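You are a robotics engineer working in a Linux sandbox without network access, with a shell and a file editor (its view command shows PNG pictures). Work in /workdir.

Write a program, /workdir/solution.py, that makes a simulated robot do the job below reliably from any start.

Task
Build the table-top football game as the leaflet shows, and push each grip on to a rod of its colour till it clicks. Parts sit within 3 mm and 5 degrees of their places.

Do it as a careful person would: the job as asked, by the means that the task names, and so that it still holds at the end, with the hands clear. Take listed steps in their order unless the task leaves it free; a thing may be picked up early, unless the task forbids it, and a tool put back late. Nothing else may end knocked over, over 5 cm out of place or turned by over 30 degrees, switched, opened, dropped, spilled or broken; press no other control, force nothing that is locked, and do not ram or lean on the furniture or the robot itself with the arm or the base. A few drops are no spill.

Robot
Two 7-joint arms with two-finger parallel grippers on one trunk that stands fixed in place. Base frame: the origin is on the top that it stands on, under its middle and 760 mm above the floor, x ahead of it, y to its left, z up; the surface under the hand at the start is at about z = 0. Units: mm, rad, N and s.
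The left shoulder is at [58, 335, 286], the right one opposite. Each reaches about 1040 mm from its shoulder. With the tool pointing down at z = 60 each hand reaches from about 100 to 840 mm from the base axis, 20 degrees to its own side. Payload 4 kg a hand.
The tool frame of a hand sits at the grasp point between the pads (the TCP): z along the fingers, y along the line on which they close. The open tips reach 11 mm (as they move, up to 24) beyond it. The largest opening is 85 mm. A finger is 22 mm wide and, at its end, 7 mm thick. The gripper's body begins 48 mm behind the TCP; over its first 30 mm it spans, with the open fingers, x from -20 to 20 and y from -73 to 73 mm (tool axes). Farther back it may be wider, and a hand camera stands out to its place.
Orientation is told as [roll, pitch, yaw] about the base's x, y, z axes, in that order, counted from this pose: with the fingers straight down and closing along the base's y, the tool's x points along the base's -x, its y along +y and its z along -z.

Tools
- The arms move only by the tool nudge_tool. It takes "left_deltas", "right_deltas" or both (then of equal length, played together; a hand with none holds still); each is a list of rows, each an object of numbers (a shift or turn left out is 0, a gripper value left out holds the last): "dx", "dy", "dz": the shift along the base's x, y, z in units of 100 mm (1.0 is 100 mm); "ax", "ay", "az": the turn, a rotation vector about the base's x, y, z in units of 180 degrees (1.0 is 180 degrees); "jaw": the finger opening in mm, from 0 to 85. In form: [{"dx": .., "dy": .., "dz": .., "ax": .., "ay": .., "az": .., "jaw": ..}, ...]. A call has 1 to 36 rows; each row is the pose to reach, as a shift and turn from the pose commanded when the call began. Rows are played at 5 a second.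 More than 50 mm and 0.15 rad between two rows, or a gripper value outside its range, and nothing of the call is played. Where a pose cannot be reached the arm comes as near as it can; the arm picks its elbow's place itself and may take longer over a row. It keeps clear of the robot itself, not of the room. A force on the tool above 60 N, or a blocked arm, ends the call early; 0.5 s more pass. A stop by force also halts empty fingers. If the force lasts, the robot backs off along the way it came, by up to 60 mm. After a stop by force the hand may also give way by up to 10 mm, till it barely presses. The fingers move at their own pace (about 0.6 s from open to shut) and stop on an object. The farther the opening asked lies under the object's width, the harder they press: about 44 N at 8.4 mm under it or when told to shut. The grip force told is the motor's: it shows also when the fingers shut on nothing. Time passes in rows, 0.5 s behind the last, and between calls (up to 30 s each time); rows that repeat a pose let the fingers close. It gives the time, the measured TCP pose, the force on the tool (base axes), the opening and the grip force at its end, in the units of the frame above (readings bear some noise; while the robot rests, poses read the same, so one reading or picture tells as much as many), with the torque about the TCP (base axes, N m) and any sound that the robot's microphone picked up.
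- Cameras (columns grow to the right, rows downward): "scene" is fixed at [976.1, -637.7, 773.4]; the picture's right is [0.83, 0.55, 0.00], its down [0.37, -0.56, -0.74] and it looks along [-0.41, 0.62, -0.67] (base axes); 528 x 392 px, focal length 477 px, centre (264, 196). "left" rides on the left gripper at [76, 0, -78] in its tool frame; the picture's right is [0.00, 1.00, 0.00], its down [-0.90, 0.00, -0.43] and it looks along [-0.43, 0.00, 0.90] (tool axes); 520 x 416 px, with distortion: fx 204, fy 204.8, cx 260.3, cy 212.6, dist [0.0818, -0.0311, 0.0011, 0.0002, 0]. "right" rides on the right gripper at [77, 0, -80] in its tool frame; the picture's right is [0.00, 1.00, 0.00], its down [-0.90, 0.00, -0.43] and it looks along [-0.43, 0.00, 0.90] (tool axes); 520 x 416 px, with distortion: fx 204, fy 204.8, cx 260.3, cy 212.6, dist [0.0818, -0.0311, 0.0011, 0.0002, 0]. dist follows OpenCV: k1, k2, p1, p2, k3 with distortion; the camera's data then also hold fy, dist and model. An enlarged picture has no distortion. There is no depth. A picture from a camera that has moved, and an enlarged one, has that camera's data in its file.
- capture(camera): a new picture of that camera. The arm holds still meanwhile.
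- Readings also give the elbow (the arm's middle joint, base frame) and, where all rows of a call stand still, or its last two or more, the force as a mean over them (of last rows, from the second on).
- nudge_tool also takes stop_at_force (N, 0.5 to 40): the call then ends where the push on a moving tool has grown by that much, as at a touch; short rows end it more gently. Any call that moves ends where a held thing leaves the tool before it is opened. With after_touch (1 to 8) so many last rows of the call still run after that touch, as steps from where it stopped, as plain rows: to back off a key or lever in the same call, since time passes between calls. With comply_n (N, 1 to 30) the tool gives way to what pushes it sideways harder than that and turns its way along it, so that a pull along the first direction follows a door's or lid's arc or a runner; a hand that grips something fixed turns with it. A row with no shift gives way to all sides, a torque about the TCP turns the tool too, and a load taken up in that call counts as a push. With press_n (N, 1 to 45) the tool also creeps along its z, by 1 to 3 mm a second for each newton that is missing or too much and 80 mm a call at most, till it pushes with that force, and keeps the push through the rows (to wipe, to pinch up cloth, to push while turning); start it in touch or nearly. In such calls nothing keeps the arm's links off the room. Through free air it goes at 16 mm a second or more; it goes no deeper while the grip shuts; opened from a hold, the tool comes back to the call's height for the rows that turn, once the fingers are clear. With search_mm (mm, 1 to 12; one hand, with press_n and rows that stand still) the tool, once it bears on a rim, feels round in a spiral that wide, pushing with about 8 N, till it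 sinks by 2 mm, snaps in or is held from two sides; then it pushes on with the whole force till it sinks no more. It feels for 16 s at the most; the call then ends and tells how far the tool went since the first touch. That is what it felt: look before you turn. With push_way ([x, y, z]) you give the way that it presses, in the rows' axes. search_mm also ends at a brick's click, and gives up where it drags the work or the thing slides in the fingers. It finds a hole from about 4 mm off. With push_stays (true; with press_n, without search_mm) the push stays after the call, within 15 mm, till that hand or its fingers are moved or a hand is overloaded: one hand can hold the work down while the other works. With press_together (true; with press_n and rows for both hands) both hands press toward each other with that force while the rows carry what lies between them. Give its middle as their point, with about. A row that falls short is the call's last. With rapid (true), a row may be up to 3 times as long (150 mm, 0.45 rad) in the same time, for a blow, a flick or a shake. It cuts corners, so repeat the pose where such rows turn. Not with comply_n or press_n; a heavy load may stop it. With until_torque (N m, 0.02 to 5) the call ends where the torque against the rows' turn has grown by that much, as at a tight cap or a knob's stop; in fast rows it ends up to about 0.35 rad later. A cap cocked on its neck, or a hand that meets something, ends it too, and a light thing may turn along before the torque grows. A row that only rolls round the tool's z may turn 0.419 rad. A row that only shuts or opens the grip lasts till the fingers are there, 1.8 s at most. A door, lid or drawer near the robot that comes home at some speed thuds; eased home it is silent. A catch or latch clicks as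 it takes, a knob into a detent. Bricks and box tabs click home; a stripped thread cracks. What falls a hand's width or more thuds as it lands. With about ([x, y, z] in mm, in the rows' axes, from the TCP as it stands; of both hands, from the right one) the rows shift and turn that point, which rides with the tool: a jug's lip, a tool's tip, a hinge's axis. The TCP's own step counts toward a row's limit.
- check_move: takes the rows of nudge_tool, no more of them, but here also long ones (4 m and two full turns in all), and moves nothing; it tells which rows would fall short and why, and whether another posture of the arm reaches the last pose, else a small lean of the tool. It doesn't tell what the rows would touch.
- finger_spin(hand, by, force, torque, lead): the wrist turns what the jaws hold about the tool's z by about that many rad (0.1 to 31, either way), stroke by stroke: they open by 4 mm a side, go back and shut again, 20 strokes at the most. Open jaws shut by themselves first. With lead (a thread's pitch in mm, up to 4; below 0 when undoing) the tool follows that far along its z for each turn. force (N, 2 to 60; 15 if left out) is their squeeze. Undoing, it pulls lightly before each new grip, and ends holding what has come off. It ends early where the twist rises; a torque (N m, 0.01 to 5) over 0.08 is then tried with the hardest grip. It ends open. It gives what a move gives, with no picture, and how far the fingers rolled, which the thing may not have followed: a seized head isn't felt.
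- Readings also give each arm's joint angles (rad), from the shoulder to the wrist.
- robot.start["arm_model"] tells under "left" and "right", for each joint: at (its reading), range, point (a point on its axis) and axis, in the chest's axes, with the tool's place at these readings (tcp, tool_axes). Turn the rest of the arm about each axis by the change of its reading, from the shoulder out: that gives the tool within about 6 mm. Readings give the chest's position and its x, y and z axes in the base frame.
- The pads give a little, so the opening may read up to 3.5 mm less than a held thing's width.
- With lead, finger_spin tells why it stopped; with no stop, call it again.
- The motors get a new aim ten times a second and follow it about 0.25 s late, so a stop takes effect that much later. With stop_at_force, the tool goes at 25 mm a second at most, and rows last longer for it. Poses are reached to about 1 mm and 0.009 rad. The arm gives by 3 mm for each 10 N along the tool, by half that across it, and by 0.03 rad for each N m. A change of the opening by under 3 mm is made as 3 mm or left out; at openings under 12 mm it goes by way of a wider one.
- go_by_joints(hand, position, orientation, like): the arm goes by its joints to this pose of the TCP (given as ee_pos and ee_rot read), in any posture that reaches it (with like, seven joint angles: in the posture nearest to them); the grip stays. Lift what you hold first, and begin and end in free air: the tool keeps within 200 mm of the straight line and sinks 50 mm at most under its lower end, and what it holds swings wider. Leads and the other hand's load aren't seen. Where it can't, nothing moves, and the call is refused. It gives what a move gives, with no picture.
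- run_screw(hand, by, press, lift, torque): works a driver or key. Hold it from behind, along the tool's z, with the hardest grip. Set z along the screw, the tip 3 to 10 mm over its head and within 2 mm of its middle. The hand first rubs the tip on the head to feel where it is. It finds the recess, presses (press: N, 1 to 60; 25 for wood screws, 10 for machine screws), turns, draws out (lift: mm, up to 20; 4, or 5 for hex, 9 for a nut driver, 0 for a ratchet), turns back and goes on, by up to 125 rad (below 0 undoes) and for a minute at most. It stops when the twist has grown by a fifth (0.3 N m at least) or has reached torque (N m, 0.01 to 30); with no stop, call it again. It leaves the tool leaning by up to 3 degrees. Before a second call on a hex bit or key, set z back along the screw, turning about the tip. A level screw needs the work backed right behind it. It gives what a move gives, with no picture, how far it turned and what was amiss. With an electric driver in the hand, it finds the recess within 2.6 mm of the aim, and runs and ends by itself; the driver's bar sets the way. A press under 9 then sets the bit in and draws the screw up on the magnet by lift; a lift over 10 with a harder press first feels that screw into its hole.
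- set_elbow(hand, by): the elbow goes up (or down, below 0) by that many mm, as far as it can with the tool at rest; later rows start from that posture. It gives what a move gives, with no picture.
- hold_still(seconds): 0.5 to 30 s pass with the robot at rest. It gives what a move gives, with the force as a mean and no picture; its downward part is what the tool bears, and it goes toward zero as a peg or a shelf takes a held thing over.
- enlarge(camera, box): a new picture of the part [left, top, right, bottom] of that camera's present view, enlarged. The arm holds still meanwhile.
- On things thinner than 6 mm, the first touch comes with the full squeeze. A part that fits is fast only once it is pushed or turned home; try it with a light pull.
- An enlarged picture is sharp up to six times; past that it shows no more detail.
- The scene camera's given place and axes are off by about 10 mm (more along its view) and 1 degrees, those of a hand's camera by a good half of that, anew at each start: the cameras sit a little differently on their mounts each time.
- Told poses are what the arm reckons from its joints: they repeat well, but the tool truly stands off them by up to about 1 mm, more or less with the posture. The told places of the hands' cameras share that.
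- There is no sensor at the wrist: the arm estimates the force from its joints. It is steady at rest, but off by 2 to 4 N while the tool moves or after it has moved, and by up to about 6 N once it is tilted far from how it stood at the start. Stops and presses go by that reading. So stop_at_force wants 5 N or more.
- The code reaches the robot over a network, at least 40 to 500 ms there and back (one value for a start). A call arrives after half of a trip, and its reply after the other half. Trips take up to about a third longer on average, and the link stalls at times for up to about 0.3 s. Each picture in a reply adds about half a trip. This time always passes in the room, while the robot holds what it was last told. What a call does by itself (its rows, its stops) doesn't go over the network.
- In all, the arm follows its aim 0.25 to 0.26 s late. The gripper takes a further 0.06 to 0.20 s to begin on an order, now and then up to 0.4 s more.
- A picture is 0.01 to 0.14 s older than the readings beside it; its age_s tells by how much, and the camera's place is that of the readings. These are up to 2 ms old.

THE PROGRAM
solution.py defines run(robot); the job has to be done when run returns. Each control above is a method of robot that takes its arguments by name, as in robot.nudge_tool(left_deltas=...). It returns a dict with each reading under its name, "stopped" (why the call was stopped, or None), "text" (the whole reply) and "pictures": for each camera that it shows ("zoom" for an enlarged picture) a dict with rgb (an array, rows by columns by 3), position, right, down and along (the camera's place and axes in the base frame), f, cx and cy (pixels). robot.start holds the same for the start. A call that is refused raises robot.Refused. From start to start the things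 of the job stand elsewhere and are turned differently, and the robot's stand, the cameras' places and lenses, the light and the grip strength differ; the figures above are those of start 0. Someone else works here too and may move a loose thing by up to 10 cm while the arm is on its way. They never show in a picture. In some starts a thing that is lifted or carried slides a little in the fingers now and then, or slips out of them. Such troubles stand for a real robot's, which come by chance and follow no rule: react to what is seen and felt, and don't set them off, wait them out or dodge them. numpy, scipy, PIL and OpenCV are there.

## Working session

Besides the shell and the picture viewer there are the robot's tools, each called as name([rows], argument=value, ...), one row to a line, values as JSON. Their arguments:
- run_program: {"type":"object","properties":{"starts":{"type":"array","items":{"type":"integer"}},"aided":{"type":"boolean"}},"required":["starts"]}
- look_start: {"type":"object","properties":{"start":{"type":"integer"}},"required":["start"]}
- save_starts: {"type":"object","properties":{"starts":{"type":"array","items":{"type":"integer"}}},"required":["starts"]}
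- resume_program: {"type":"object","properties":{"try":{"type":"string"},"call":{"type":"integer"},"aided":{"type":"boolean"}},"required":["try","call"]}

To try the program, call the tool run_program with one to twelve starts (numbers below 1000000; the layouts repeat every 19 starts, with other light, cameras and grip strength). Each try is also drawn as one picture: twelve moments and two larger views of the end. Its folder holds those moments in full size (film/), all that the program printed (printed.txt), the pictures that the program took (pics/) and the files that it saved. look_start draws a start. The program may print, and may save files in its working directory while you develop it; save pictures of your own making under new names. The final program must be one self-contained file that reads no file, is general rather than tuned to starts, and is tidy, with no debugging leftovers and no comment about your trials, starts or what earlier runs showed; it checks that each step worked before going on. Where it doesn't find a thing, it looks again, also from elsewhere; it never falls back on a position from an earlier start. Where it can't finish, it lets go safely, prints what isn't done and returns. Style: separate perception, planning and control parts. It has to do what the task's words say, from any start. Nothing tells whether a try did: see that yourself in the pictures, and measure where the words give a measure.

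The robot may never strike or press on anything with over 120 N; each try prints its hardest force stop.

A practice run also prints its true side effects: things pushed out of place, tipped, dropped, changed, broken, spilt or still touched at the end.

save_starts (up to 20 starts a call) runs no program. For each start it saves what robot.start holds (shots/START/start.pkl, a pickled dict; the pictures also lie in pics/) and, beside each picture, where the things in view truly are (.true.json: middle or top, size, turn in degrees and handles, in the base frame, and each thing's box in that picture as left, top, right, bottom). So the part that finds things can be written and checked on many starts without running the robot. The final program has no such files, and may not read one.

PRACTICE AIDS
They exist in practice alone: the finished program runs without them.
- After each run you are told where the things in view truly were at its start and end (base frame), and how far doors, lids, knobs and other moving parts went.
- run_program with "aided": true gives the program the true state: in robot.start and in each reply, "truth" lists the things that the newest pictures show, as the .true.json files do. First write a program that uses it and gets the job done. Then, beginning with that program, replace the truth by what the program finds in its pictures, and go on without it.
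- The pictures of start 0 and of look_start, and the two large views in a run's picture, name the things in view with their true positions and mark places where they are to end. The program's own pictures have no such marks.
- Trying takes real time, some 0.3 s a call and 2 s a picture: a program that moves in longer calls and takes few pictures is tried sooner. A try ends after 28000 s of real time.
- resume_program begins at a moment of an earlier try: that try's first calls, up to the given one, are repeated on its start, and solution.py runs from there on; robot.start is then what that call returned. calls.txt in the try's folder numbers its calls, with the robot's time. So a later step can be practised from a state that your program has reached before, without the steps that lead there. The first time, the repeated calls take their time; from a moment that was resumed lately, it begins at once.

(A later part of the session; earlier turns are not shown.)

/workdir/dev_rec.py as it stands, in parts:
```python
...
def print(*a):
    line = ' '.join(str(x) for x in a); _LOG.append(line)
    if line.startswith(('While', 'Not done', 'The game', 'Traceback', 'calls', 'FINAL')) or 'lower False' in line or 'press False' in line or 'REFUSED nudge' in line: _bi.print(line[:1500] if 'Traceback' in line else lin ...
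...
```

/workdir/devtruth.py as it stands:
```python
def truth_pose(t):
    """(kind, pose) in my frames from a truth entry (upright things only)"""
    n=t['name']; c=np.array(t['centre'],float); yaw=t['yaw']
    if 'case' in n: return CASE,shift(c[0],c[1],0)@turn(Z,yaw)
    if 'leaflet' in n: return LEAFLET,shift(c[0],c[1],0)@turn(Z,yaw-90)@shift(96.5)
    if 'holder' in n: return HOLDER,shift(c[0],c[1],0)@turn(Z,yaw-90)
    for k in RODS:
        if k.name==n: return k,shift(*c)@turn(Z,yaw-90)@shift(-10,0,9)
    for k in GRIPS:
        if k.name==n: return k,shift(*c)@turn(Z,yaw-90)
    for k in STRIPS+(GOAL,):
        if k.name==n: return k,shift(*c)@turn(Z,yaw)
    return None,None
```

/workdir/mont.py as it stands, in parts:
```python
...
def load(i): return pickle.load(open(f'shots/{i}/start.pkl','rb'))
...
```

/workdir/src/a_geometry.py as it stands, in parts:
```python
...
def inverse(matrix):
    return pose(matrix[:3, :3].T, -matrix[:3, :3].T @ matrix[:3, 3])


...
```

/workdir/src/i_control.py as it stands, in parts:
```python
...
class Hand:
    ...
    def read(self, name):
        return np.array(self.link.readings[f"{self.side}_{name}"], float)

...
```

```bash
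cat /tmp/bash_jobs.1000/f58b3f2ca207/stdout /tmp/bash_jobs.1000/f58b3f2ca207/stderr; ls /tmp/bash_jobs.1000/f58b3f2ca207/; ps aux | grep b1.py | head -3
```

```text
rail 112
   (0.0001, False) mean [ 0.03 -0.13 -1.25  0.03  0.72] rms [1.01 0.89 1.88 0.2 ] 98% [1.99 2.15 4.5 ]
   (0.1, False) mean [ 0.12 -0.13 -1.16  0.04  0.72] rms [0.91 0.9  1.83 0.2 ] 98% [1.94 2.14 4.28]
   (0.2, False) mean [ 0.11 -0.12 -1.16  0.03  0.72] rms [0.94 0.91 1.99 0.2 ] 98% [2.02 2.14 4.24]
   (0.2, True) mean [ 0.13 -0.12 -1.01  0.03  0.72] rms [0.92 0.91 1.91 0.2 ] 98% [2.01 2.12 4.12]
   (0.4, True) mean [ 0.12 -0.13 -1.29  0.03  0.72] rms [0.94 0.9  2.12 0.2 ] 98% [1.99 2.13 4.71]
bar 143
   (0.0001, False) mean [ 0.45 -0.01 -1.34 -0.05  0.88] rms [1.72 0.69 1.96 0.22] 98% [4.18 1.55 4.29]
   (0.1, False) mean [ 0.37  0.   -1.11 -0.05  0.88] rms [1.48 0.69 1.7  0.22] 98% [3.61 1.55 3.83]
   (0.2, False) mean [ 0.25  0.01 -0.94 -0.05  0.87] rms [1.26 0.69 1.44 0.22] 98% [2.79 1.55 3.37]
   (0.2, True) mean [-0.03  0.01 -0.72 -0.05  0.86] rms [0.9  0.69 1.07 0.23] 98% [2.09 1.54 2.7 ]
   (0.4, True) mean [-0.1   0.01 -0.58 -0.06  0.85] rms [0.87 0.69 0.97 0.23] 98% [2.09 1.54 2.83]
grip 238
   (0.0001, False) mean [-0.65  0.02  0.29 -0.08  0.89] rms [1.23 1.04 0.52 0.26] 98% [2.54 2.25 1.09]
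   (0.1, False) mean [-0.54  0.02  0.11 -0.08  0.89] rms [1.18 1.04 0.51 0.27] 98% [2.49 2.24 1.14]
   (0.2, False) mean [-0.45  0.01 -0.05 -0.08  0.89] rms [1.15 1.04 0.53 0.27] 98% [2.41 2.24 1.32]
   (0.2, True) mean [-0.43  0.01 -0.08 -0.06  0.89] rms [1.15 1.03 0.55 0.27] 98% [2.44 2.23 1.37]
   (0.4, True) mean [-0.37  0.01 -0.16 -0.07  0.89] rms [1.11 1.03 0.57 0.26] 98% [2.41 2.23 1.37]
goal 58
   (0.0001, False) mean [ 0.26  0.17  0.19 -2.67  0.7 ] rms [ 1.05  0.84  0.63 13.23] 98% [2.22 1.86 1.36]
   (0.1, False) mean [ 0.24  0.16  0.18 -0.43  0.7 ] rms [ 1.03  0.84  0.56 16.59] 98% [1.99 1.84 1.05]
   (0.2, False) mean [ 0.25  0.15  0.17 -1.8   0.7 ] rms [ 1.06  0.85  0.57 11.55] 98% [2.1  1.85 1.05]
   (0.2, True) mean [ 0.24  0.15  0.16 -1.8   0.71] rms [ 1.07  0.85  0.57 11.55] 98% [2.12 1.85 1.05]
   (0.4, True) mean [ 0.23  0.15  0.17 -0.48  0.71] rms [ 1.06  0.84  0.58 16.68] 98% [2.11 1.84 1.05]
rod 101
   (0.0001, False) mean [-0.06 -0.08 -0.47  0.06  0.73] rms [1.06 1.14 0.67 0.21] 98% [2.28 2.28 1.35]
   (0.1, False) mean [-0.05 -0.08 -0.4   0.05  0.73] rms [1.07 1.14 0.62 0.21] 98% [2.28 2.27 1.26]
   (0.2, False) mean [-0.05 -0.07 -0.38  0.05  0.74] rms [1.07 1.14 0.61 0.21] 98% [2.28 2.28 1.26]
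   (0.2, True) mean [-0.05 -0.07 -0.38  0.05  0.73] rms [1.07 1.14 0.61 0.21] 98% [2.28 2.28 1.26]
   (0.4, True) mean [-0.04 -0.07 -0.37  0.05  0.73] rms [1.07 1.14 0.64 0.21] 98% [2.28 2.28 1.3 ]

real	10m7.725s
user	19m3.807s
sys	0m1.625s
pid
rc
stderr
stdout
waiter
agent    11799  0.0  0.0   4320  2688 ?        S    02:24   0:00 grep b1.py
```

```bash
cd /workdir && export OMP_NUM_THREADS=1 && cat > /tmp/b2.py <<'E'
exec(open('devlib.py').read())
A=pickle.load(open('v/b1.pkl','rb'))
for key in ('rail','bar'):
  L=[a for a in A if key in a[2] and abs(a[4][0,0])<20]
  G={}
  for a in L:
    t=inverse(a[5]); x=t[0,3]*np.sign(t[0,0]); lean=np.degrees(np.arcsin(t[2,0]))
    G.setdefault((int(round(x/20)*20),int(round(lean/12)*12)),[]).append(a[4])
  for g,E in sorted(G.items()):
    E=np.array(E); print(key,g,len(E),'z mean',E[:,[0,3,4],2].mean(0),'x rms',np.sqrt((E[:,[0,3,4],0]**2).mean(0)),'s',E[:,3,4].mean().round(2))
  for a in sorted(L,key=lambda a:-abs(a[4][3,2]))[:6]: print('   ',a[0],a[1],a[3],a[4][[0,3,4],:3].round(1).tolist(),a[4][3,4].round(2))
E
python3 /tmp/b2.py
```

```text
rail (0, 0) 1 z mean [-0.91 -0.51 -0.4 ] x rms [0.4 0.4 0.4] s 0.59
rail (20, -12) 3 z mean [-0.9  -0.13  0.06] x rms [2.89 0.55 0.54] s 0.54
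rail (40, 36) 1 z mean [-1.55 -0.5  -0.32] x rms [1.02 0.46 0.37] s 0.82
rail (60, -12) 11 z mean [-1.31 -1.04 -1.3 ] x rms [0.73 0.72 0.73] s 0.64
rail (60, 0) 92 z mean [-1.28 -1.06 -1.38] x rms [0.94 0.95 0.97] s 0.73
rail (60, 12) 2 z mean [-0.68 -0.56 -0.64] x rms [0.8  0.89 0.8 ] s 0.68
rail (100, -24) 2 z mean [-0.63 -0.81 -0.81] x rms [0.65 1.29 1.39] s 0.86
    31_start62 224 2 [[0.3, -0.9, 0.7], [1.2, -1.2, -7.2], [1.2, -1.3, -7.2]] 0.72
    29_start51 215 2 [[-2.1, 0.5, -6.5], [-2.0, 0.4, -6.8], [-1.9, 0.4, -4.2]] 0.69
    23_start9 240 1 [[-0.1, 0.9, 2.1], [0.0, 1.1, 4.1], [0.0, 1.1, 4.2]] 0.64
    29_start51 212 1 [[-1.6, -0.5, -2.6], [-1.7, -0.3, -4.1], [-1.7, -0.3, -4.0]] 0.7
    31_start62 241 2 [[-0.9, -0.7, -3.5], [-0.9, -0.7, -3.8], [-0.9, -0.7, -3.8]] 0.83
    25_start26 169 2 [[-0.9, -0.5, -3.4], [-0.9, -0.5, -3.7], [-0.9, -0.5, -3.7]] 0.54
bar (-40, 0) 35 z mean [-3.13 -1.25 -0.71] x rms [3.04 0.85 0.67] s 0.87
bar (-20, 36) 1 z mean [-1.25 -0.5  -0.38] x rms [0.14 0.53 0.6 ] s 0.92
bar (-20, 48) 2 z mean [-0.9   0.11  0.4 ] x rms [1.52 0.91 0.67] s 0.91
bar (0, -12) 8 z mean [-0.48 -0.15 -0.08] x rms [0.88 0.82 0.8 ] s 0.81
bar (0, 0) 64 z mean [-0.62 -0.4  -0.37] x rms [0.9  0.89 0.89] s 0.91
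bar (0, 12) 8 z mean [-2.14 -1.62 -1.36] x rms [0.85 0.72 0.65] s 0.77
bar (0, 24) 10 z mean [-0.23 -0.27 -0.61] x rms [0.64 0.57 0.7 ] s 0.82
bar (40, -36) 1 z mean [0.69 0.73 0.64] x rms [0.91 0.87 1.06] s 0.65
bar (40, -24) 12 z mean [-1.25 -1.37 -1.42] x rms [1.44 1.38 1.5 ] s 0.71
bar (40, -12) 2 z mean [-0.55 -0.04  0.01] x rms [0.39 0.59 0.62] s 0.89
    29_start50 279 6 [[-1.9, 1.2, -2.1], [-1.5, 1.1, -3.3], [-2.0, 1.1, -3.7]] 0.74
    25_start26 220 2 [[-0.5, -0.3, -3.7], [-0.4, -0.3, -3.2], [-0.3, -0.3, -3.1]] 0.84
    33_start71 421 8 [[4.1, -0.2, -4.6], [-0.8, -0.1, -2.8], [-0.8, -0.1, -2.8]] 0.78
    25_start26 217 1 [[0.5, 0.1, -2.1], [0.2, 0.1, -2.7], [0.2, 0.1, -2.5]] 0.77
    33_start71 425 9 [[4.1, 0.3, -4.2], [-0.1, 0.4, -2.3], [-0.3, 0.4, -2.0]] 0.95
    29_start50 270 4 [[-2.4, 0.7, -1.9], [-2.0, 0.7, -2.3], [-2.1, 0.6, -2.4]] 0.81
```

```bash
cd /workdir; ls; wc -l src/*; cat build.sh; cat src/j_lookout.py
```

```text
D0.npy
X1.npy
__pycache__
bak
build.sh
chk.py
dev_chaos.py
dev_exp1.py
dev_grip.py
dev_phys.py
dev_rec.py
dev_state.py
dev_survey.py
devlib.py
devtruth.py
ed.py
exp.py
geo1.py
geo2.py
geo3.py
geo4.py
geo5.py
kin0.py
lib0.py
mkstate.py
mont.py
mz.py
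pics
replay.py
runs
shots
show.sh
solution.py
src
start0
t1.py
t_all.py
t_cal.py
t_case.py
t_dbg.py
t_find.py
t_fit.py
t_goal.py
t_held.py
t_ik.py
t_load.py
t_map.py
t_mask.py
t_ov.py
t_over.py
t_plan.py
t_refit.py
t_rod.py
t_shape.py
t_slips.py
t_stock.py
t_stray.py
t_track.py
t_why.py
v
   157 src/a_geometry.py
   191 src/b_kit.py
    44 src/c_hand.py
   105 src/d_view.py
   215 src/e_fit.py
   208 src/e_gfind.py
   119 src/e_hstray.py
    77 src/f_arm.py
   148 src/g_grasps.py
   279 src/h_planner.py
   181 src/h_tchooser.py
   207 src/i_control.py
   219 src/j_lookout.py
   282 src/k_builder.py
  2432 total
#!/bin/bash
# build.sh [dev files...]
cd /workdir; cat src/[a-z]_*.py "$@" > solution.py; python3 -m py_compile solution.py && wc -l solution.py
class Lookout:
    """Takes the cameras where they are needed, and keeps the beliefs about the table true to what they see."""

    HEIGHT, CLOSE = 450, 270  # of a camera that surveys, and of one that inspects the case
    ABOVE_ALL, ABOVE_PARTS = 275, 140  # heights that clear all that stands on the table, and all but the leaflet
    # For each round of a survey: the support that a find needs, and where each hand looks (from the case: ahead, left).
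    ROUNDS = ((0.58, {"left": ((-240, 60), (-130, 330), (110, 330)), "right": ((130, 0), (100, -290), (-150, -290), (-240, -60))}),
              (0.48, {"left": ((0, 0), (220, 130), (0, 470), (-300, 330)), "right": ((0, -130), (220, -200), (0, -470), (-300, -330))}))

    def __init__(self, crew):
        self.crew, self.planner, self.table = crew, crew.planner, crew.planner.table
        self.detours = itertools.cycle(np.vstack([(0, 0), ring(60, 5)]))  # so that each survey looks from other places

    @contextlib.contextmanager
    def aloft(self, ceiling):
        """For a while, the hands stay above a height."""
        for hand in self.crew.hands.values():
            self.crew.park(hand)
        self.planner.ceiling = ceiling
        try:
            yield
        finally:
            self.planner.ceiling = 0.0

    def look_down(self, side, target, radius=280, height=HEIGHT):
        hand = self.crew.alone(side)
        self.crew.travel(hand, self.planner.viewpoint(side, target, height, hand.station().posture))
        return hand.look(target[None], radius)

    def seek_case(self):
        """Roughly where the case is: by the fixed camera, or else by those on the hands."""
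        where = spot_case(View(self.crew.link.call("capture", camera="scene")["pictures"]["scene"]))
        for side, spot in itertools.product(SIDES, ((500, 0), (400, 350), (150, 500))):
            if where is None:
                where = spot_case(self.look_down(side, np.array([spot[0], spot[1] if side == "left" else -spot[1], 0.0]), 600))
        if where is None:
            raise Trouble("the case is not to be seen")
        return where

    def calibrate(self, side, case):
        """Measures how a hand's camera sits on its mount; gives the pose of the case."""
        hand, tools, views, fits = self.crew.alone(side), [], [], []
        for _ in range(9):
            station = self.planner.viewpoint(side, case[:3, 3], self.HEIGHT, hand.station().posture, unlike=tools)
            tools.append(station.tool)
            self.crew.travel(hand, station)
            view = hand.look(apply(case, CASE.points), 20)
            rough = spot_case(view)
            found = None if rough is None else fit([view], CASE, rough, anywhere(rough), reaches=(8, 4, 2, 1, 0.8))
            if found and found.support > 0.7 and found.seen > 0.4:
                views, fits, case = views[-3:] + [view], fits[-3:] + [found], levelled(found.pose, 0)
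                if len(views) == 4:
                    correction, case, miss = solve_mount(views, fits)
                    if miss < 4:
                        hand.correction, hand.gains = correction, np.median([view.gains for view in views], 0)
                        return case
        raise Trouble(f"the {side} camera's views of the case do not agree")

    def survey(self):
        """Finds the case and all loose things afresh."""
        with self.aloft(self.ABOVE_ALL):
            where = self.seek_case()
            for side, hand in self.crew.hands.items():
                if hand.correction is None:
                    where = self.calibrate(side, where)
            self.table.case = self.table.case or Thing(CASE, where)
            self.refind_case(self.look_down("right", where[:3, 3], 200))
            things = [self.table.case] + [thing for thing in self.table.things if thing.base is not None]
            middle, views = self.table.case.pose[:3, 3] + (*next(self.detours), 0), []
            for least, spots in self.ROUNDS:
                for side, spot in [(side, spot) for side in SIDES[::-1] for spot in spots[side]]:
                    with contextlib.suppress(Trouble):
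                        views.append(self.look_down(side, middle + apply(turn(Z, heading(middle)), (*spot, 0))))
                things += take_stock(views, things + self.planner.stands, least)
                if len(things) > sum(STOCK.values()):
                    break
        for kind in (LEAFLET, HOLDER):
            things += [] if any(thing.kind is kind for thing in things) else self.table.loose(kind)
        known, self.table.things = self.table.things, things
        points = np.vstack([thing.points() for thing in things + self.planner.stands])
        self.table.outline = cv2.convexHull(points[:, :2].astype(np.float32))[:, 0] if not known else self.table.outline
        if not self.table.loose(LEAFLET):
            raise Trouble("the leaflet is not to be seen")
        for thing in [thing for thing in things if known and thing.kind in PARTS and thing.kind not in RODS and thing.base is None]:
            if not any(old.sure and not old.is_astray() and old.kind is thing.kind and apart(old.pose, thing.pose)[0] < 8 for old in known):
                self.inspect(thing)
        for kind in PARTS:
            self.seek_strays(kind, views)

    def seek_strays(self, kind, views):
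        """Looks for the parts of a kind that the views of a survey have not shown in their usual attitude."""
        def is_missing():
            return len(self.table.loose(kind) + self.table.fitted(kind)) < STOCK[kind]

        for spot in stray_spots(views, kind, self.table.things + self.planner.stands, self.table.outline) if is_missing() else ():
            thing = Thing(kind, shift(*spot))
            if is_missing() and self.inspect(thing):
                self.table.things.append(thing)

    def inspect(self, thing):
        """Measures from several sides how a part lies that is about where it is thought to be; tells whether it is there."""
        kind, spot, views = thing.kind, thing.pose[:3, 3], []
        with self.aloft(self.ABOVE_PARTS):
            for side in SIDES if spot[1] > 0 else SIDES[::-1]:
                for aside in np.vstack([(0, 0), ring(230, 5)]) if len(views) < 4 else ():
                    with contextlib.suppress(Trouble):
                        hand = self.crew.alone(side)
                        station = self.planner.viewpoint(side, spot * (1, 1, 0), 320, hand.station().posture, aside)
                        if all(np.linalg.norm((station.tool @ CAMERA_MOUNT)[:3, 3] - view.eye) > 70 for view in views):
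                            self.crew.travel(hand, station)
                            views.append(hand.look(spot[None], 0.6 * kind.size.max() + 25))
        found = views and find_stray(views, kind, self.table.besides(thing) + self.planner.stands, thing.pose)
        if not found or found.support < 0.42:
            return False
        thing.pose, thing.sure, thing.conviction = face_up(kind, found.pose), True, 0.0
        if max(np.divide(apart(thing.pose, levelled(thing.pose, kind.rest)), (2.5, 2.5))) < 1:
            thing.pose = levelled(thing.pose, kind.rest)
        if is_seated(kind, inverse(self.table.case.pose) @ thing.pose):
            thing.base = self.table.case
        return True

    def refind_case(self, view):
        """Finds the case anywhere in a view."""
        case, rough = self.table.case, spot_case(view)
        if rough is not None:
            self.table.move(case, rough)
            found = fit([view], CASE, rough, on_table(rough), boxes_of(self.table.besides(case)), (8, 4, 2, 1, 0.8))
        if rough is None or found.support < 0.6:
            raise Trouble("the case is not where it was")
        self.table.move(case, found.pose)

    def cover(self, *left_out):
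        """The boxes of all that may hide a thing, with each load where its hand is now."""
        for hand in self.crew.hands.values():
            if hand.load:
                hand.load.thing.pose = hand.tool @ hand.load.held
        return boxes_of(self.table.besides(*left_out))

    def check_case(self, hand, tool):
        """Measures the case anew, from a place near a pose of the hand where its camera sees the lines."""
        case = self.table.case
        self.crew.travel(hand, self.planner.peek(hand.side, tool, hand.opening(), hand.load))
        found = fit([hand.look(apply(case.pose, CASE.marks))], CASE, case.pose, near(case.pose), self.cover(case))
        if found.support < 0.7:
            raise Trouble("the case is not where it was")
        self.table.move(case, found.pose)

    def check_loose(self, hand, thing):
        """Measures a loose thing anew from where a hand is; tells whether it lies as it was thought to."""
        def merit(found):
            return found.support + 0.3 * (thing.kind in GRIPS and hole_agrees(view, found.pose))

        def best_from(start):
            fits = [fit([view], thing.kind, start, on_table(start), self.cover(thing), reaches) for reaches in ((5, 3, 1.5, 0.8, 0.6), (2, 1, 0.6))]
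            return max(fits, key=lambda found: found.support)

        view, before = hand.look(thing.points(), 15), thing.pose
        found = best_from(before)
        if thing.kind in GRIPS + (GOAL,):
            turned = best_from(before @ turn(Z, 180))
            conviction = thing.conviction + found.seen * (merit(found) - merit(turned))
            found, thing.conviction = turned if conviction < 0 else found, abs(conviction)
        elif thing.kind in RODS and not thing.is_astray() and long_end([view], found.pose, self.cover(thing)) < 0:
            found = best_from(found.pose @ turn(Z, 180))
        if found.support < 0.42 or found.seen < 0.25:
            raise Trouble(f"the {thing.kind.name} is not where it was")
        thing.pose = found.pose
        distance, angle = apart(before, found.pose)
        return distance < 8 and angle < 6

    def check_load(self, hand):
        """Measures how the thing that a hand holds sits in its fingers; gives the thing's pose."""
        kind, held = hand.load.thing.kind, hand.load.held
        view = hand.look(apply(hand.tool @ held, kind.points), 10)
        found = fit_in_fingers(view, kind, view.tool @ held, view.tool @ shift(z=tip_reach(hand.opening()) - 6))
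        if found.support < 0.4:
            raise Trouble(f"the {kind.name} does not sit in the fingers as it should")
        hand.load = hand.load._replace(held=inverse(view.tool) @ found.pose)
        return found.pose

    def check_rod(self, hand, rod, least=0.38):
        """Measures a rod in the case anew; gives how far it has slid and rolled from its seat, in mm and degrees."""
        seat = self.table.case.pose @ seat_of(rod.kind).pose
        view, fits, slid = hand.look(rod.points(), 10), [], apply(inverse(seat), rod.pose[:3, 3])[0]
        for roll, slide in itertools.product((0, 20, -20, 45, -45, 80, -80), (slid, -8, 8)):
            if all(found.support < 0.6 for found in fits):
                start = seat @ shift(slide) @ turn(X, roll)
                fits.append(fit([view], rod.kind, start, in_notches(start), self.cover(rod)))
        found = max(fits, key=lambda found: found.support)
        if found.support < least:
            raise Trouble(f"the {rod.kind.name} is not in its notches")
        slide, _, _, roll, _, _ = to_vector(inverse(seat) @ found.pose)
        self.table.move(rod, found.pose @ turn(X, -np.degrees(roll)))
        return slide, np.degrees(roll)

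    def sits(self, hand, part):
        """Whether a hand's camera shows a part where it was put."""
        if part.kind in RODS:
            with contextlib.suppress(Trouble):
                self.check_rod(hand, part, 0.55)
                is_reversed = long_end([hand.look(part.points())], part.pose, self.cover(part)) < 0
                return is_seated(part.kind, inverse(self.table.case.pose) @ part.pose) and not is_reversed
            return False
        found = fit([hand.look(part.points(), 8)], part.kind, part.pose, near(part.pose), self.cover(part))
        return found.support > 0.55 and apart(part.pose, found.pose)[0] < 2.5

    def watchers(self, target):
        """Each hand in turn, with its camera close above a point of the case."""
        for side in SIDES if target[1] > 0 else SIDES[::-1]:
            hand = self.crew.alone(side)
            self.check_case(hand, self.planner.viewpoint(side, target, self.CLOSE, hand.station().posture).tool)
            yield hand

    def confirm(self, part, hands=()):
        """Makes sure that a part sits where it was put; if it does not, it counts as loose again."""
        part.sure = any(self.sits(hand, part) for hand in itertools.chain(hands, self.watchers(part.pose[:3, 3] * (1, 1, 0))))
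        if not part.sure:
            part.base = None
            raise Trouble(f"the {part.kind.name} does not sit in its place")
```

```bash
cd /workdir; cat src/k_builder.py
```

```text
# ======================================================================================
# The job
# ======================================================================================

class Builder:
    """Goes through the leaflet's steps, checks each, and tries again where one goes wrong."""

    TRIES = 7  # troubles in a row, with no step gained, after which it gives up
    ROD_LIMITS = (1.5, 3.0)  # how far a rod may be left off centre (mm), and its men off upright (degrees)

    def __init__(self, robot):
        link, self.table = Link(robot), Table()
        self.planner = Planner(robot.start, self.table)
        self.chooser, self.crew = Chooser(self.planner), Crew(link, self.planner)
        self.lookout = Lookout(self.crew)

    def steps(self):
        """The steps of the job: what each is called, and what does it."""
        def fitting(seats):
            return [(f"fitting the {seat.kind.name}", functools.partial(self.fit_part, seat)) for seat in seats]

        steps = [("gathering fallen parts", self.gather_strays), ("making room round the case", self.make_room)]
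        steps += fitting(seat for seat in SEATS if seat.kind not in STRIPS) + [("checking the rods", self.check_rods)]
        steps += fitting(seat for seat in SEATS if seat.kind in STRIPS)
        steps += [(f"pushing a grip on to the {kind.name}", functools.partial(self.fit_grip, kind)) for kind in RODS]
        return steps + [("centring the rods", self.centre_rods)]

    def build(self):
        """Does the job, and gives the names of the steps that are not done.

        After any trouble it surveys the table and goes through the steps again; those that still hold take no time."""
        steps, furthest, troubles = self.steps(), 0, 0
        while furthest < len(steps) and troubles < self.TRIES:
            name = "looking over the table"
            try:
                self.free_hands()
                self.lookout.survey()
                for done, (name, step) in enumerate(steps, 1):
                    step()
                    if done > furthest:
                        furthest, troubles = done, 0
            except Trouble as trouble:
                print(f"While {name}: {trouble}.")
                troubles += 1
        with contextlib.suppress(Trouble):
            self.free_hands()
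            for hand in self.crew.hands.values():
                self.crew.park(hand)
        return [name for name, _ in steps[furthest:]]

    # ---- Taking and leaving ------------------------------------------------------------

    def take(self, choose):
        """Picks up the thing of the carry that a function chooses; gives the hand and the carry."""
        for _ in range(4):
            carry = choose()
            hand, thing, grasp = self.crew.alone(carry.side), carry.thing, carry.grasp
            self.crew.travel(hand, self.planner.station(hand.side, thing.pose @ grasp.tool @ STAND_OFF))
            thing.sure = False
            if self.lookout.check_loose(hand, thing):
                way_up = self.planner.way_up(hand.side, thing.pose @ grasp.tool, hand.station().posture, thing, grasp.width)
                if way_up is None:
                    raise Trouble(f"the {thing.kind.name} is caught under another part")
                self.grasp(hand, thing, grasp, 4 if thing.kind is GOAL else 10)
                hand.load = Load(thing, inverse(grasp.tool), grasp.width, thing.pose)
                hand.follow(way_up, hand.SLOW)
                return hand, carry
        raise Trouble(f"the {thing.kind.name} keeps changing its place")

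    def grasp(self, hand, thing, grasp, squeeze):
        """Brings the fingers round a thing and shuts them on it."""
        if hand.feel_to(thing.pose @ grasp.tool, jaw=grasp.opening):
            hand.set_fingers(grasp.width - squeeze)
            if abs(hand.read("width") - grasp.width + 0.3) < 1.3:
                return
        self.let_go(hand, grasp.opening)
        raise Trouble(f"the fingers did not get hold of the {thing.kind.name}")

    def let_go(self, hand, opening):
        """Opens the fingers, and backs off."""
        hand.set_fingers(opening)
        hand.load = None
        self.back_off(hand)

    def back_off(self, hand):
        hand.follow([hand.tool @ STAND_OFF], (20, 5))
        hand.set_fingers(FULLY_OPEN)

    def above(self, hand, goal):
        """The tool's pose with the hand's load above a pose."""
        return moved(goal, (0, 0, hover_height(hand.load.thing.kind))) @ inverse(hand.load.held)

    def hover(self, hand, goal):
        """Brings a hand's load above a pose, and measures how it sits in the fingers."""
        self.crew.travel(hand, self.planner.station(hand.side, self.above(hand, goal)))
        self.lookout.check_load(hand)

    def lower(self, hand, goal, depth, waver=0):
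        """Sets a hand's load down, feeling its way for the last stretch; tells whether it got there."""
        held = hand.load.held
        hand.follow([moved(goal, (0, 0, depth + 8)) @ inverse(held)], hand.SLOW)
        if depth == 0 or hand.load.thing.kind not in STRIPS or self.thread(hand, moved(goal, (0, 0, depth)), waver):
            hand.feel_to(moved(goal, (0, 0, -0.7 if depth else -1.7)) @ inverse(held), step=4)
            if (hand.sensed() @ held)[2, 3] < goal[2, 3] + 2.5:
                hand.load.thing.pose = goal
                return True
        hand.follow([moved(hand.tool, (0, 0, (goal @ inverse(held) - hand.tool)[2, 3] + depth + 12))], hand.SLOW)
        return False

    def thread(self, hand, tips, waver):
        """Brings a strip a little way down over the tips of its pins, wavering by so much; tells whether both have entered."""
        heights = np.linspace(3, -7, 4 + 20 * (waver > 0))
        sways = 0.5 * waver * np.sin(np.outer(np.arange(len(heights))[::-1], (1.2, 0.9, 0.7)))
        places = [tips @ shift(along, across, height) @ turn(Z, 0.8 * spin) for height, (along, across, spin) in zip(heights, sways)]
        hand.play([place @ inverse(hand.load.held) for place in places], stop_at_force=12)
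        ends = np.outer((-0.5, 0.5), X) * hand.load.thing.kind.size
        return apply(self.lookout.check_load(hand), ends)[:, 2].max() < tips[2, 3] - 3.5

    def put_down(self, hand, place):
        """Leaves a hand's load at a free place."""
        self.hover(hand, place)
        if not self.lower(hand, place, 0):
            raise Trouble(f"there is something under the {hand.load.thing.kind.name}")
        hand.load.thing.sure = True
        self.let_go(hand, hand.load.width + RELEASE)

    def get_rid_of(self, hand):
        """Leaves a hand's load where it lay, or at another free place, or at the worst on what is under it."""
        thing, origin = hand.load.thing, hand.load.origin
        attitude = max(sum(RESTS[thing.kind], []), key=lambda attitude: attitude[2, :3] @ origin[2, :3])
        for place in itertools.chain([origin], (spot @ attitude for spot in itertools.islice(self.chooser.free_places(thing), 6))):
            with contextlib.suppress(Trouble):
                if hand.holds():
                    return self.put_down(hand, place)
        if hand.holds():
            hand.feel_to(moved(hand.tool, (0, 0, -hand.tool[2, 3])), force=6)
        self.let_go(hand, hand.opening() + RELEASE)

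    def free_hand(self, hand):
        """Leaves a hand empty, open and high above the table."""
        if hand.holds():
            self.get_rid_of(hand)
        elif hand.opening() < FULLY_OPEN - 5:
            self.let_go(hand, hand.opening() + RELEASE)
        if self.table.case is None:
            hand.follow([moved(hand.tool, (0, 0, max(0, 370 - hand.tool[2, 3])))])
        else:
            self.crew.park(hand)

    def free_hands(self):
        """Frees both hands, the empty ones first; one that is shut in by the other gets a second turn."""
        waiting = []
        for hand in sorted(self.crew.outermost_first(), key=Hand.holds):
            try:
                self.free_hand(hand)
            except Trouble:
                waiting.append(hand)
        for hand in waiting:
            self.free_hand(hand)

    def set_aside(self, hand, carry):
        """Ends a carry to a free place; a part that may tip over there is looked at afterwards."""
        self.put_down(hand, carry.goal)
        carry.thing.pose = face_up(carry.thing.kind, carry.goal)
        if carry.thing.is_astray() and not self.lookout.inspect(carry.thing):
            raise Trouble(f"the {carry.thing.kind.name} did not stay where it was put")

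    def take_for(self, kind, goal, rod=None):
        """Picks up a part in such a way that it can be fitted, by way of another place if need be."""
        for _ in range(3):
            hand, carry = self.take(lambda: self.chooser.towards(self.table.loose(kind), goal, rod))
            if apart(carry.goal, goal)[0] < 1:
                return hand, carry
            self.set_aside(hand, carry)
        raise Trouble(f"no hand can bring the {kind.name} to its place")

    # ---- The steps ---------------------------------------------------------------------

    def gather_strays(self):
        """Lays the parts that have fallen on the table, the right way up; a rod goes straight to its place in its turn."""
        for _ in range(6):
            strays = [thing for thing in self.table.things if thing.is_astray() and thing.kind not in RODS]
            if not strays:
                return
            self.set_aside(*self.take(lambda: self.chooser.righting(strays[0])))
        raise Trouble("a part cannot be got the right way up")

    def make_room(self):
        """Moves the parts that would be out of reach under the rods' ends."""
        for thing in [thing for kind in STRIPS + GRIPS for thing in self.table.loose(kind)]:
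            carry = not self.chooser.stays_in_reach(thing) and self.chooser.relay([thing], self.chooser.stays_in_reach)
            if carry:
                before = thing.pose
                hand, carry = self.take(lambda: carry if thing.pose is before else self.chooser.towards([thing], carry.goal))
                self.put_down(hand, carry.goal)

    def fit_part(self, seat):
        """Sets a part into the case."""
        case = self.table.case
        part = self.table.fitted_at(seat.kind, case.pose @ seat.pose)
        if part:
            return None if part.sure else self.lookout.confirm(part)
        hand, carry = self.take_for(seat.kind, case.pose @ seat.pose)
        local = inverse(case.pose) @ carry.goal
        for waver in (0, 1, 1.5, 2):
            self.lookout.check_case(hand, self.above(hand, case.pose @ local))
            self.hover(hand, case.pose @ local)
            if self.lower(hand, case.pose @ local, seat.depth, waver):
                carry.thing.base = case
                self.let_go(hand, carry.grasp.width + RELEASE)
                return self.lookout.confirm(carry.thing, [hand])
        raise Trouble(f"the {seat.kind.name} does not go down into its place")

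    def check_rods(self):
        """Makes sure that no rod has been knocked out of its notches, before the rails shut them in."""
        if not self.table.fitted(RAIL):
            watcher = next(self.lookout.watchers(self.table.case.pose[:3, 3]))
            for kind in RODS:
                self.lookout.confirm(self.table.fitted(kind)[0], [watcher])

    def fit_grip(self, kind):
        """Pushes a grip on to a rod while the other hand holds the rod's short end."""
        rod = self.table.fitted(kind)[0]
        if self.table.fitted_at(GRIP_OF[kind], rod.pose @ GRIP_ON_ROD):
            return
        pusher, carry = self.take_for(GRIP_OF[kind], rod.pose @ GRIP_ON_ROD, rod)
        holder, grip, local = self.crew.hands[opposite(pusher.side)], carry.thing, inverse(rod.pose) @ carry.goal

        def aim(back, up=0.0):
            return rod.pose @ shift(back, 0, up) @ local @ inverse(pusher.load.held)

        self.lookout.check_case(pusher, self.above(pusher, rod.pose @ shift(RUN_UP) @ local))
        self.lookout.check_rod(pusher, rod)
        self.hover(pusher, rod.pose @ shift(RUN_UP) @ local)
        pusher.follow([aim(RUN_UP)], pusher.SLOW)
        self.crew.travel(holder, self.planner.station(holder.side, rod.pose @ carry.brace.tool @ STAND_OFF))
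        self.lookout.check_rod(holder, rod)
        self.grasp(holder, rod, carry.brace, 6)
        for up in (0, 0, 2, -2, 4, -4):
            self.lookout.check_rod(pusher, rod)
            self.lookout.check_load(pusher)
            pusher.follow([aim(GRIP_DEPTH + 4.5, up)], pusher.SLOW)
            if self.crew.press_home(pusher, holder, -rod.pose[:3, 0], GRIP_DEPTH - 2):
                break
            pusher.feel_to(aim(RUN_UP), force=20)
        else:
            raise Trouble("the grip did not click")
        pusher.load, grip.pose, grip.base = None, rod.pose @ local, rod
        holder.set_fingers(carry.brace.opening)
        self.set_right(pusher, rod, self.lookout.check_rod(pusher, rod)[0], 0)
        for hand in self.crew.outermost_first():
            self.back_off(hand)

    def set_right(self, hand, rod, slide, roll):
        """With a hand on a rod's grip, undoes the rod's slide and roll, and opens the fingers."""
        hand.feel_to(rod.pose @ shift(-slide) @ turn(X, -roll) @ inverse(rod.pose) @ hand.tool)
        self.table.move(rod, rod.pose @ shift(-slide))
        hand.set_fingers(2 * GRIP_RADIUS + RELEASE)

    def centre_rods(self):
        """Inspects the rods, and corrects those that are off centre or whose men lean."""
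        rods = [self.table.fitted(kind)[0] for kind in RODS]
        for _ in range(8):
            watcher = next(self.lookout.watchers(self.table.case.pose[:3, 3]))
            errors = {rod: self.lookout.check_rod(watcher, rod) for rod in rods}
            rod = max(rods, key=lambda rod: np.abs(np.divide(errors[rod], self.ROD_LIMITS)).max())
            if np.all(np.abs(errors[rod]) < self.ROD_LIMITS):
                return
            grip = self.table.fitted_at(GRIP_OF[rod.kind], rod.pose @ GRIP_ON_ROD)
            side, grasp = self.chooser.hold_on(grip)
            hand = self.crew.alone(side)
            self.crew.travel(hand, self.planner.station(side, grip.pose @ grasp.tool @ STAND_OFF))
            self.lookout.check_rod(hand, rod)
            self.grasp(hand, grip, grasp, 4)
            self.set_right(hand, rod, errors[rod][0], np.clip(errors[rod][1], -30, 30))
            self.back_off(hand)
        raise Trouble("a rod does not stay centred and upright")


def run(robot):
    left_undone = Builder(robot).build()
    print("Not done: " + "; ".join(left_undone) + "." if left_undone else "The game is built.")
```

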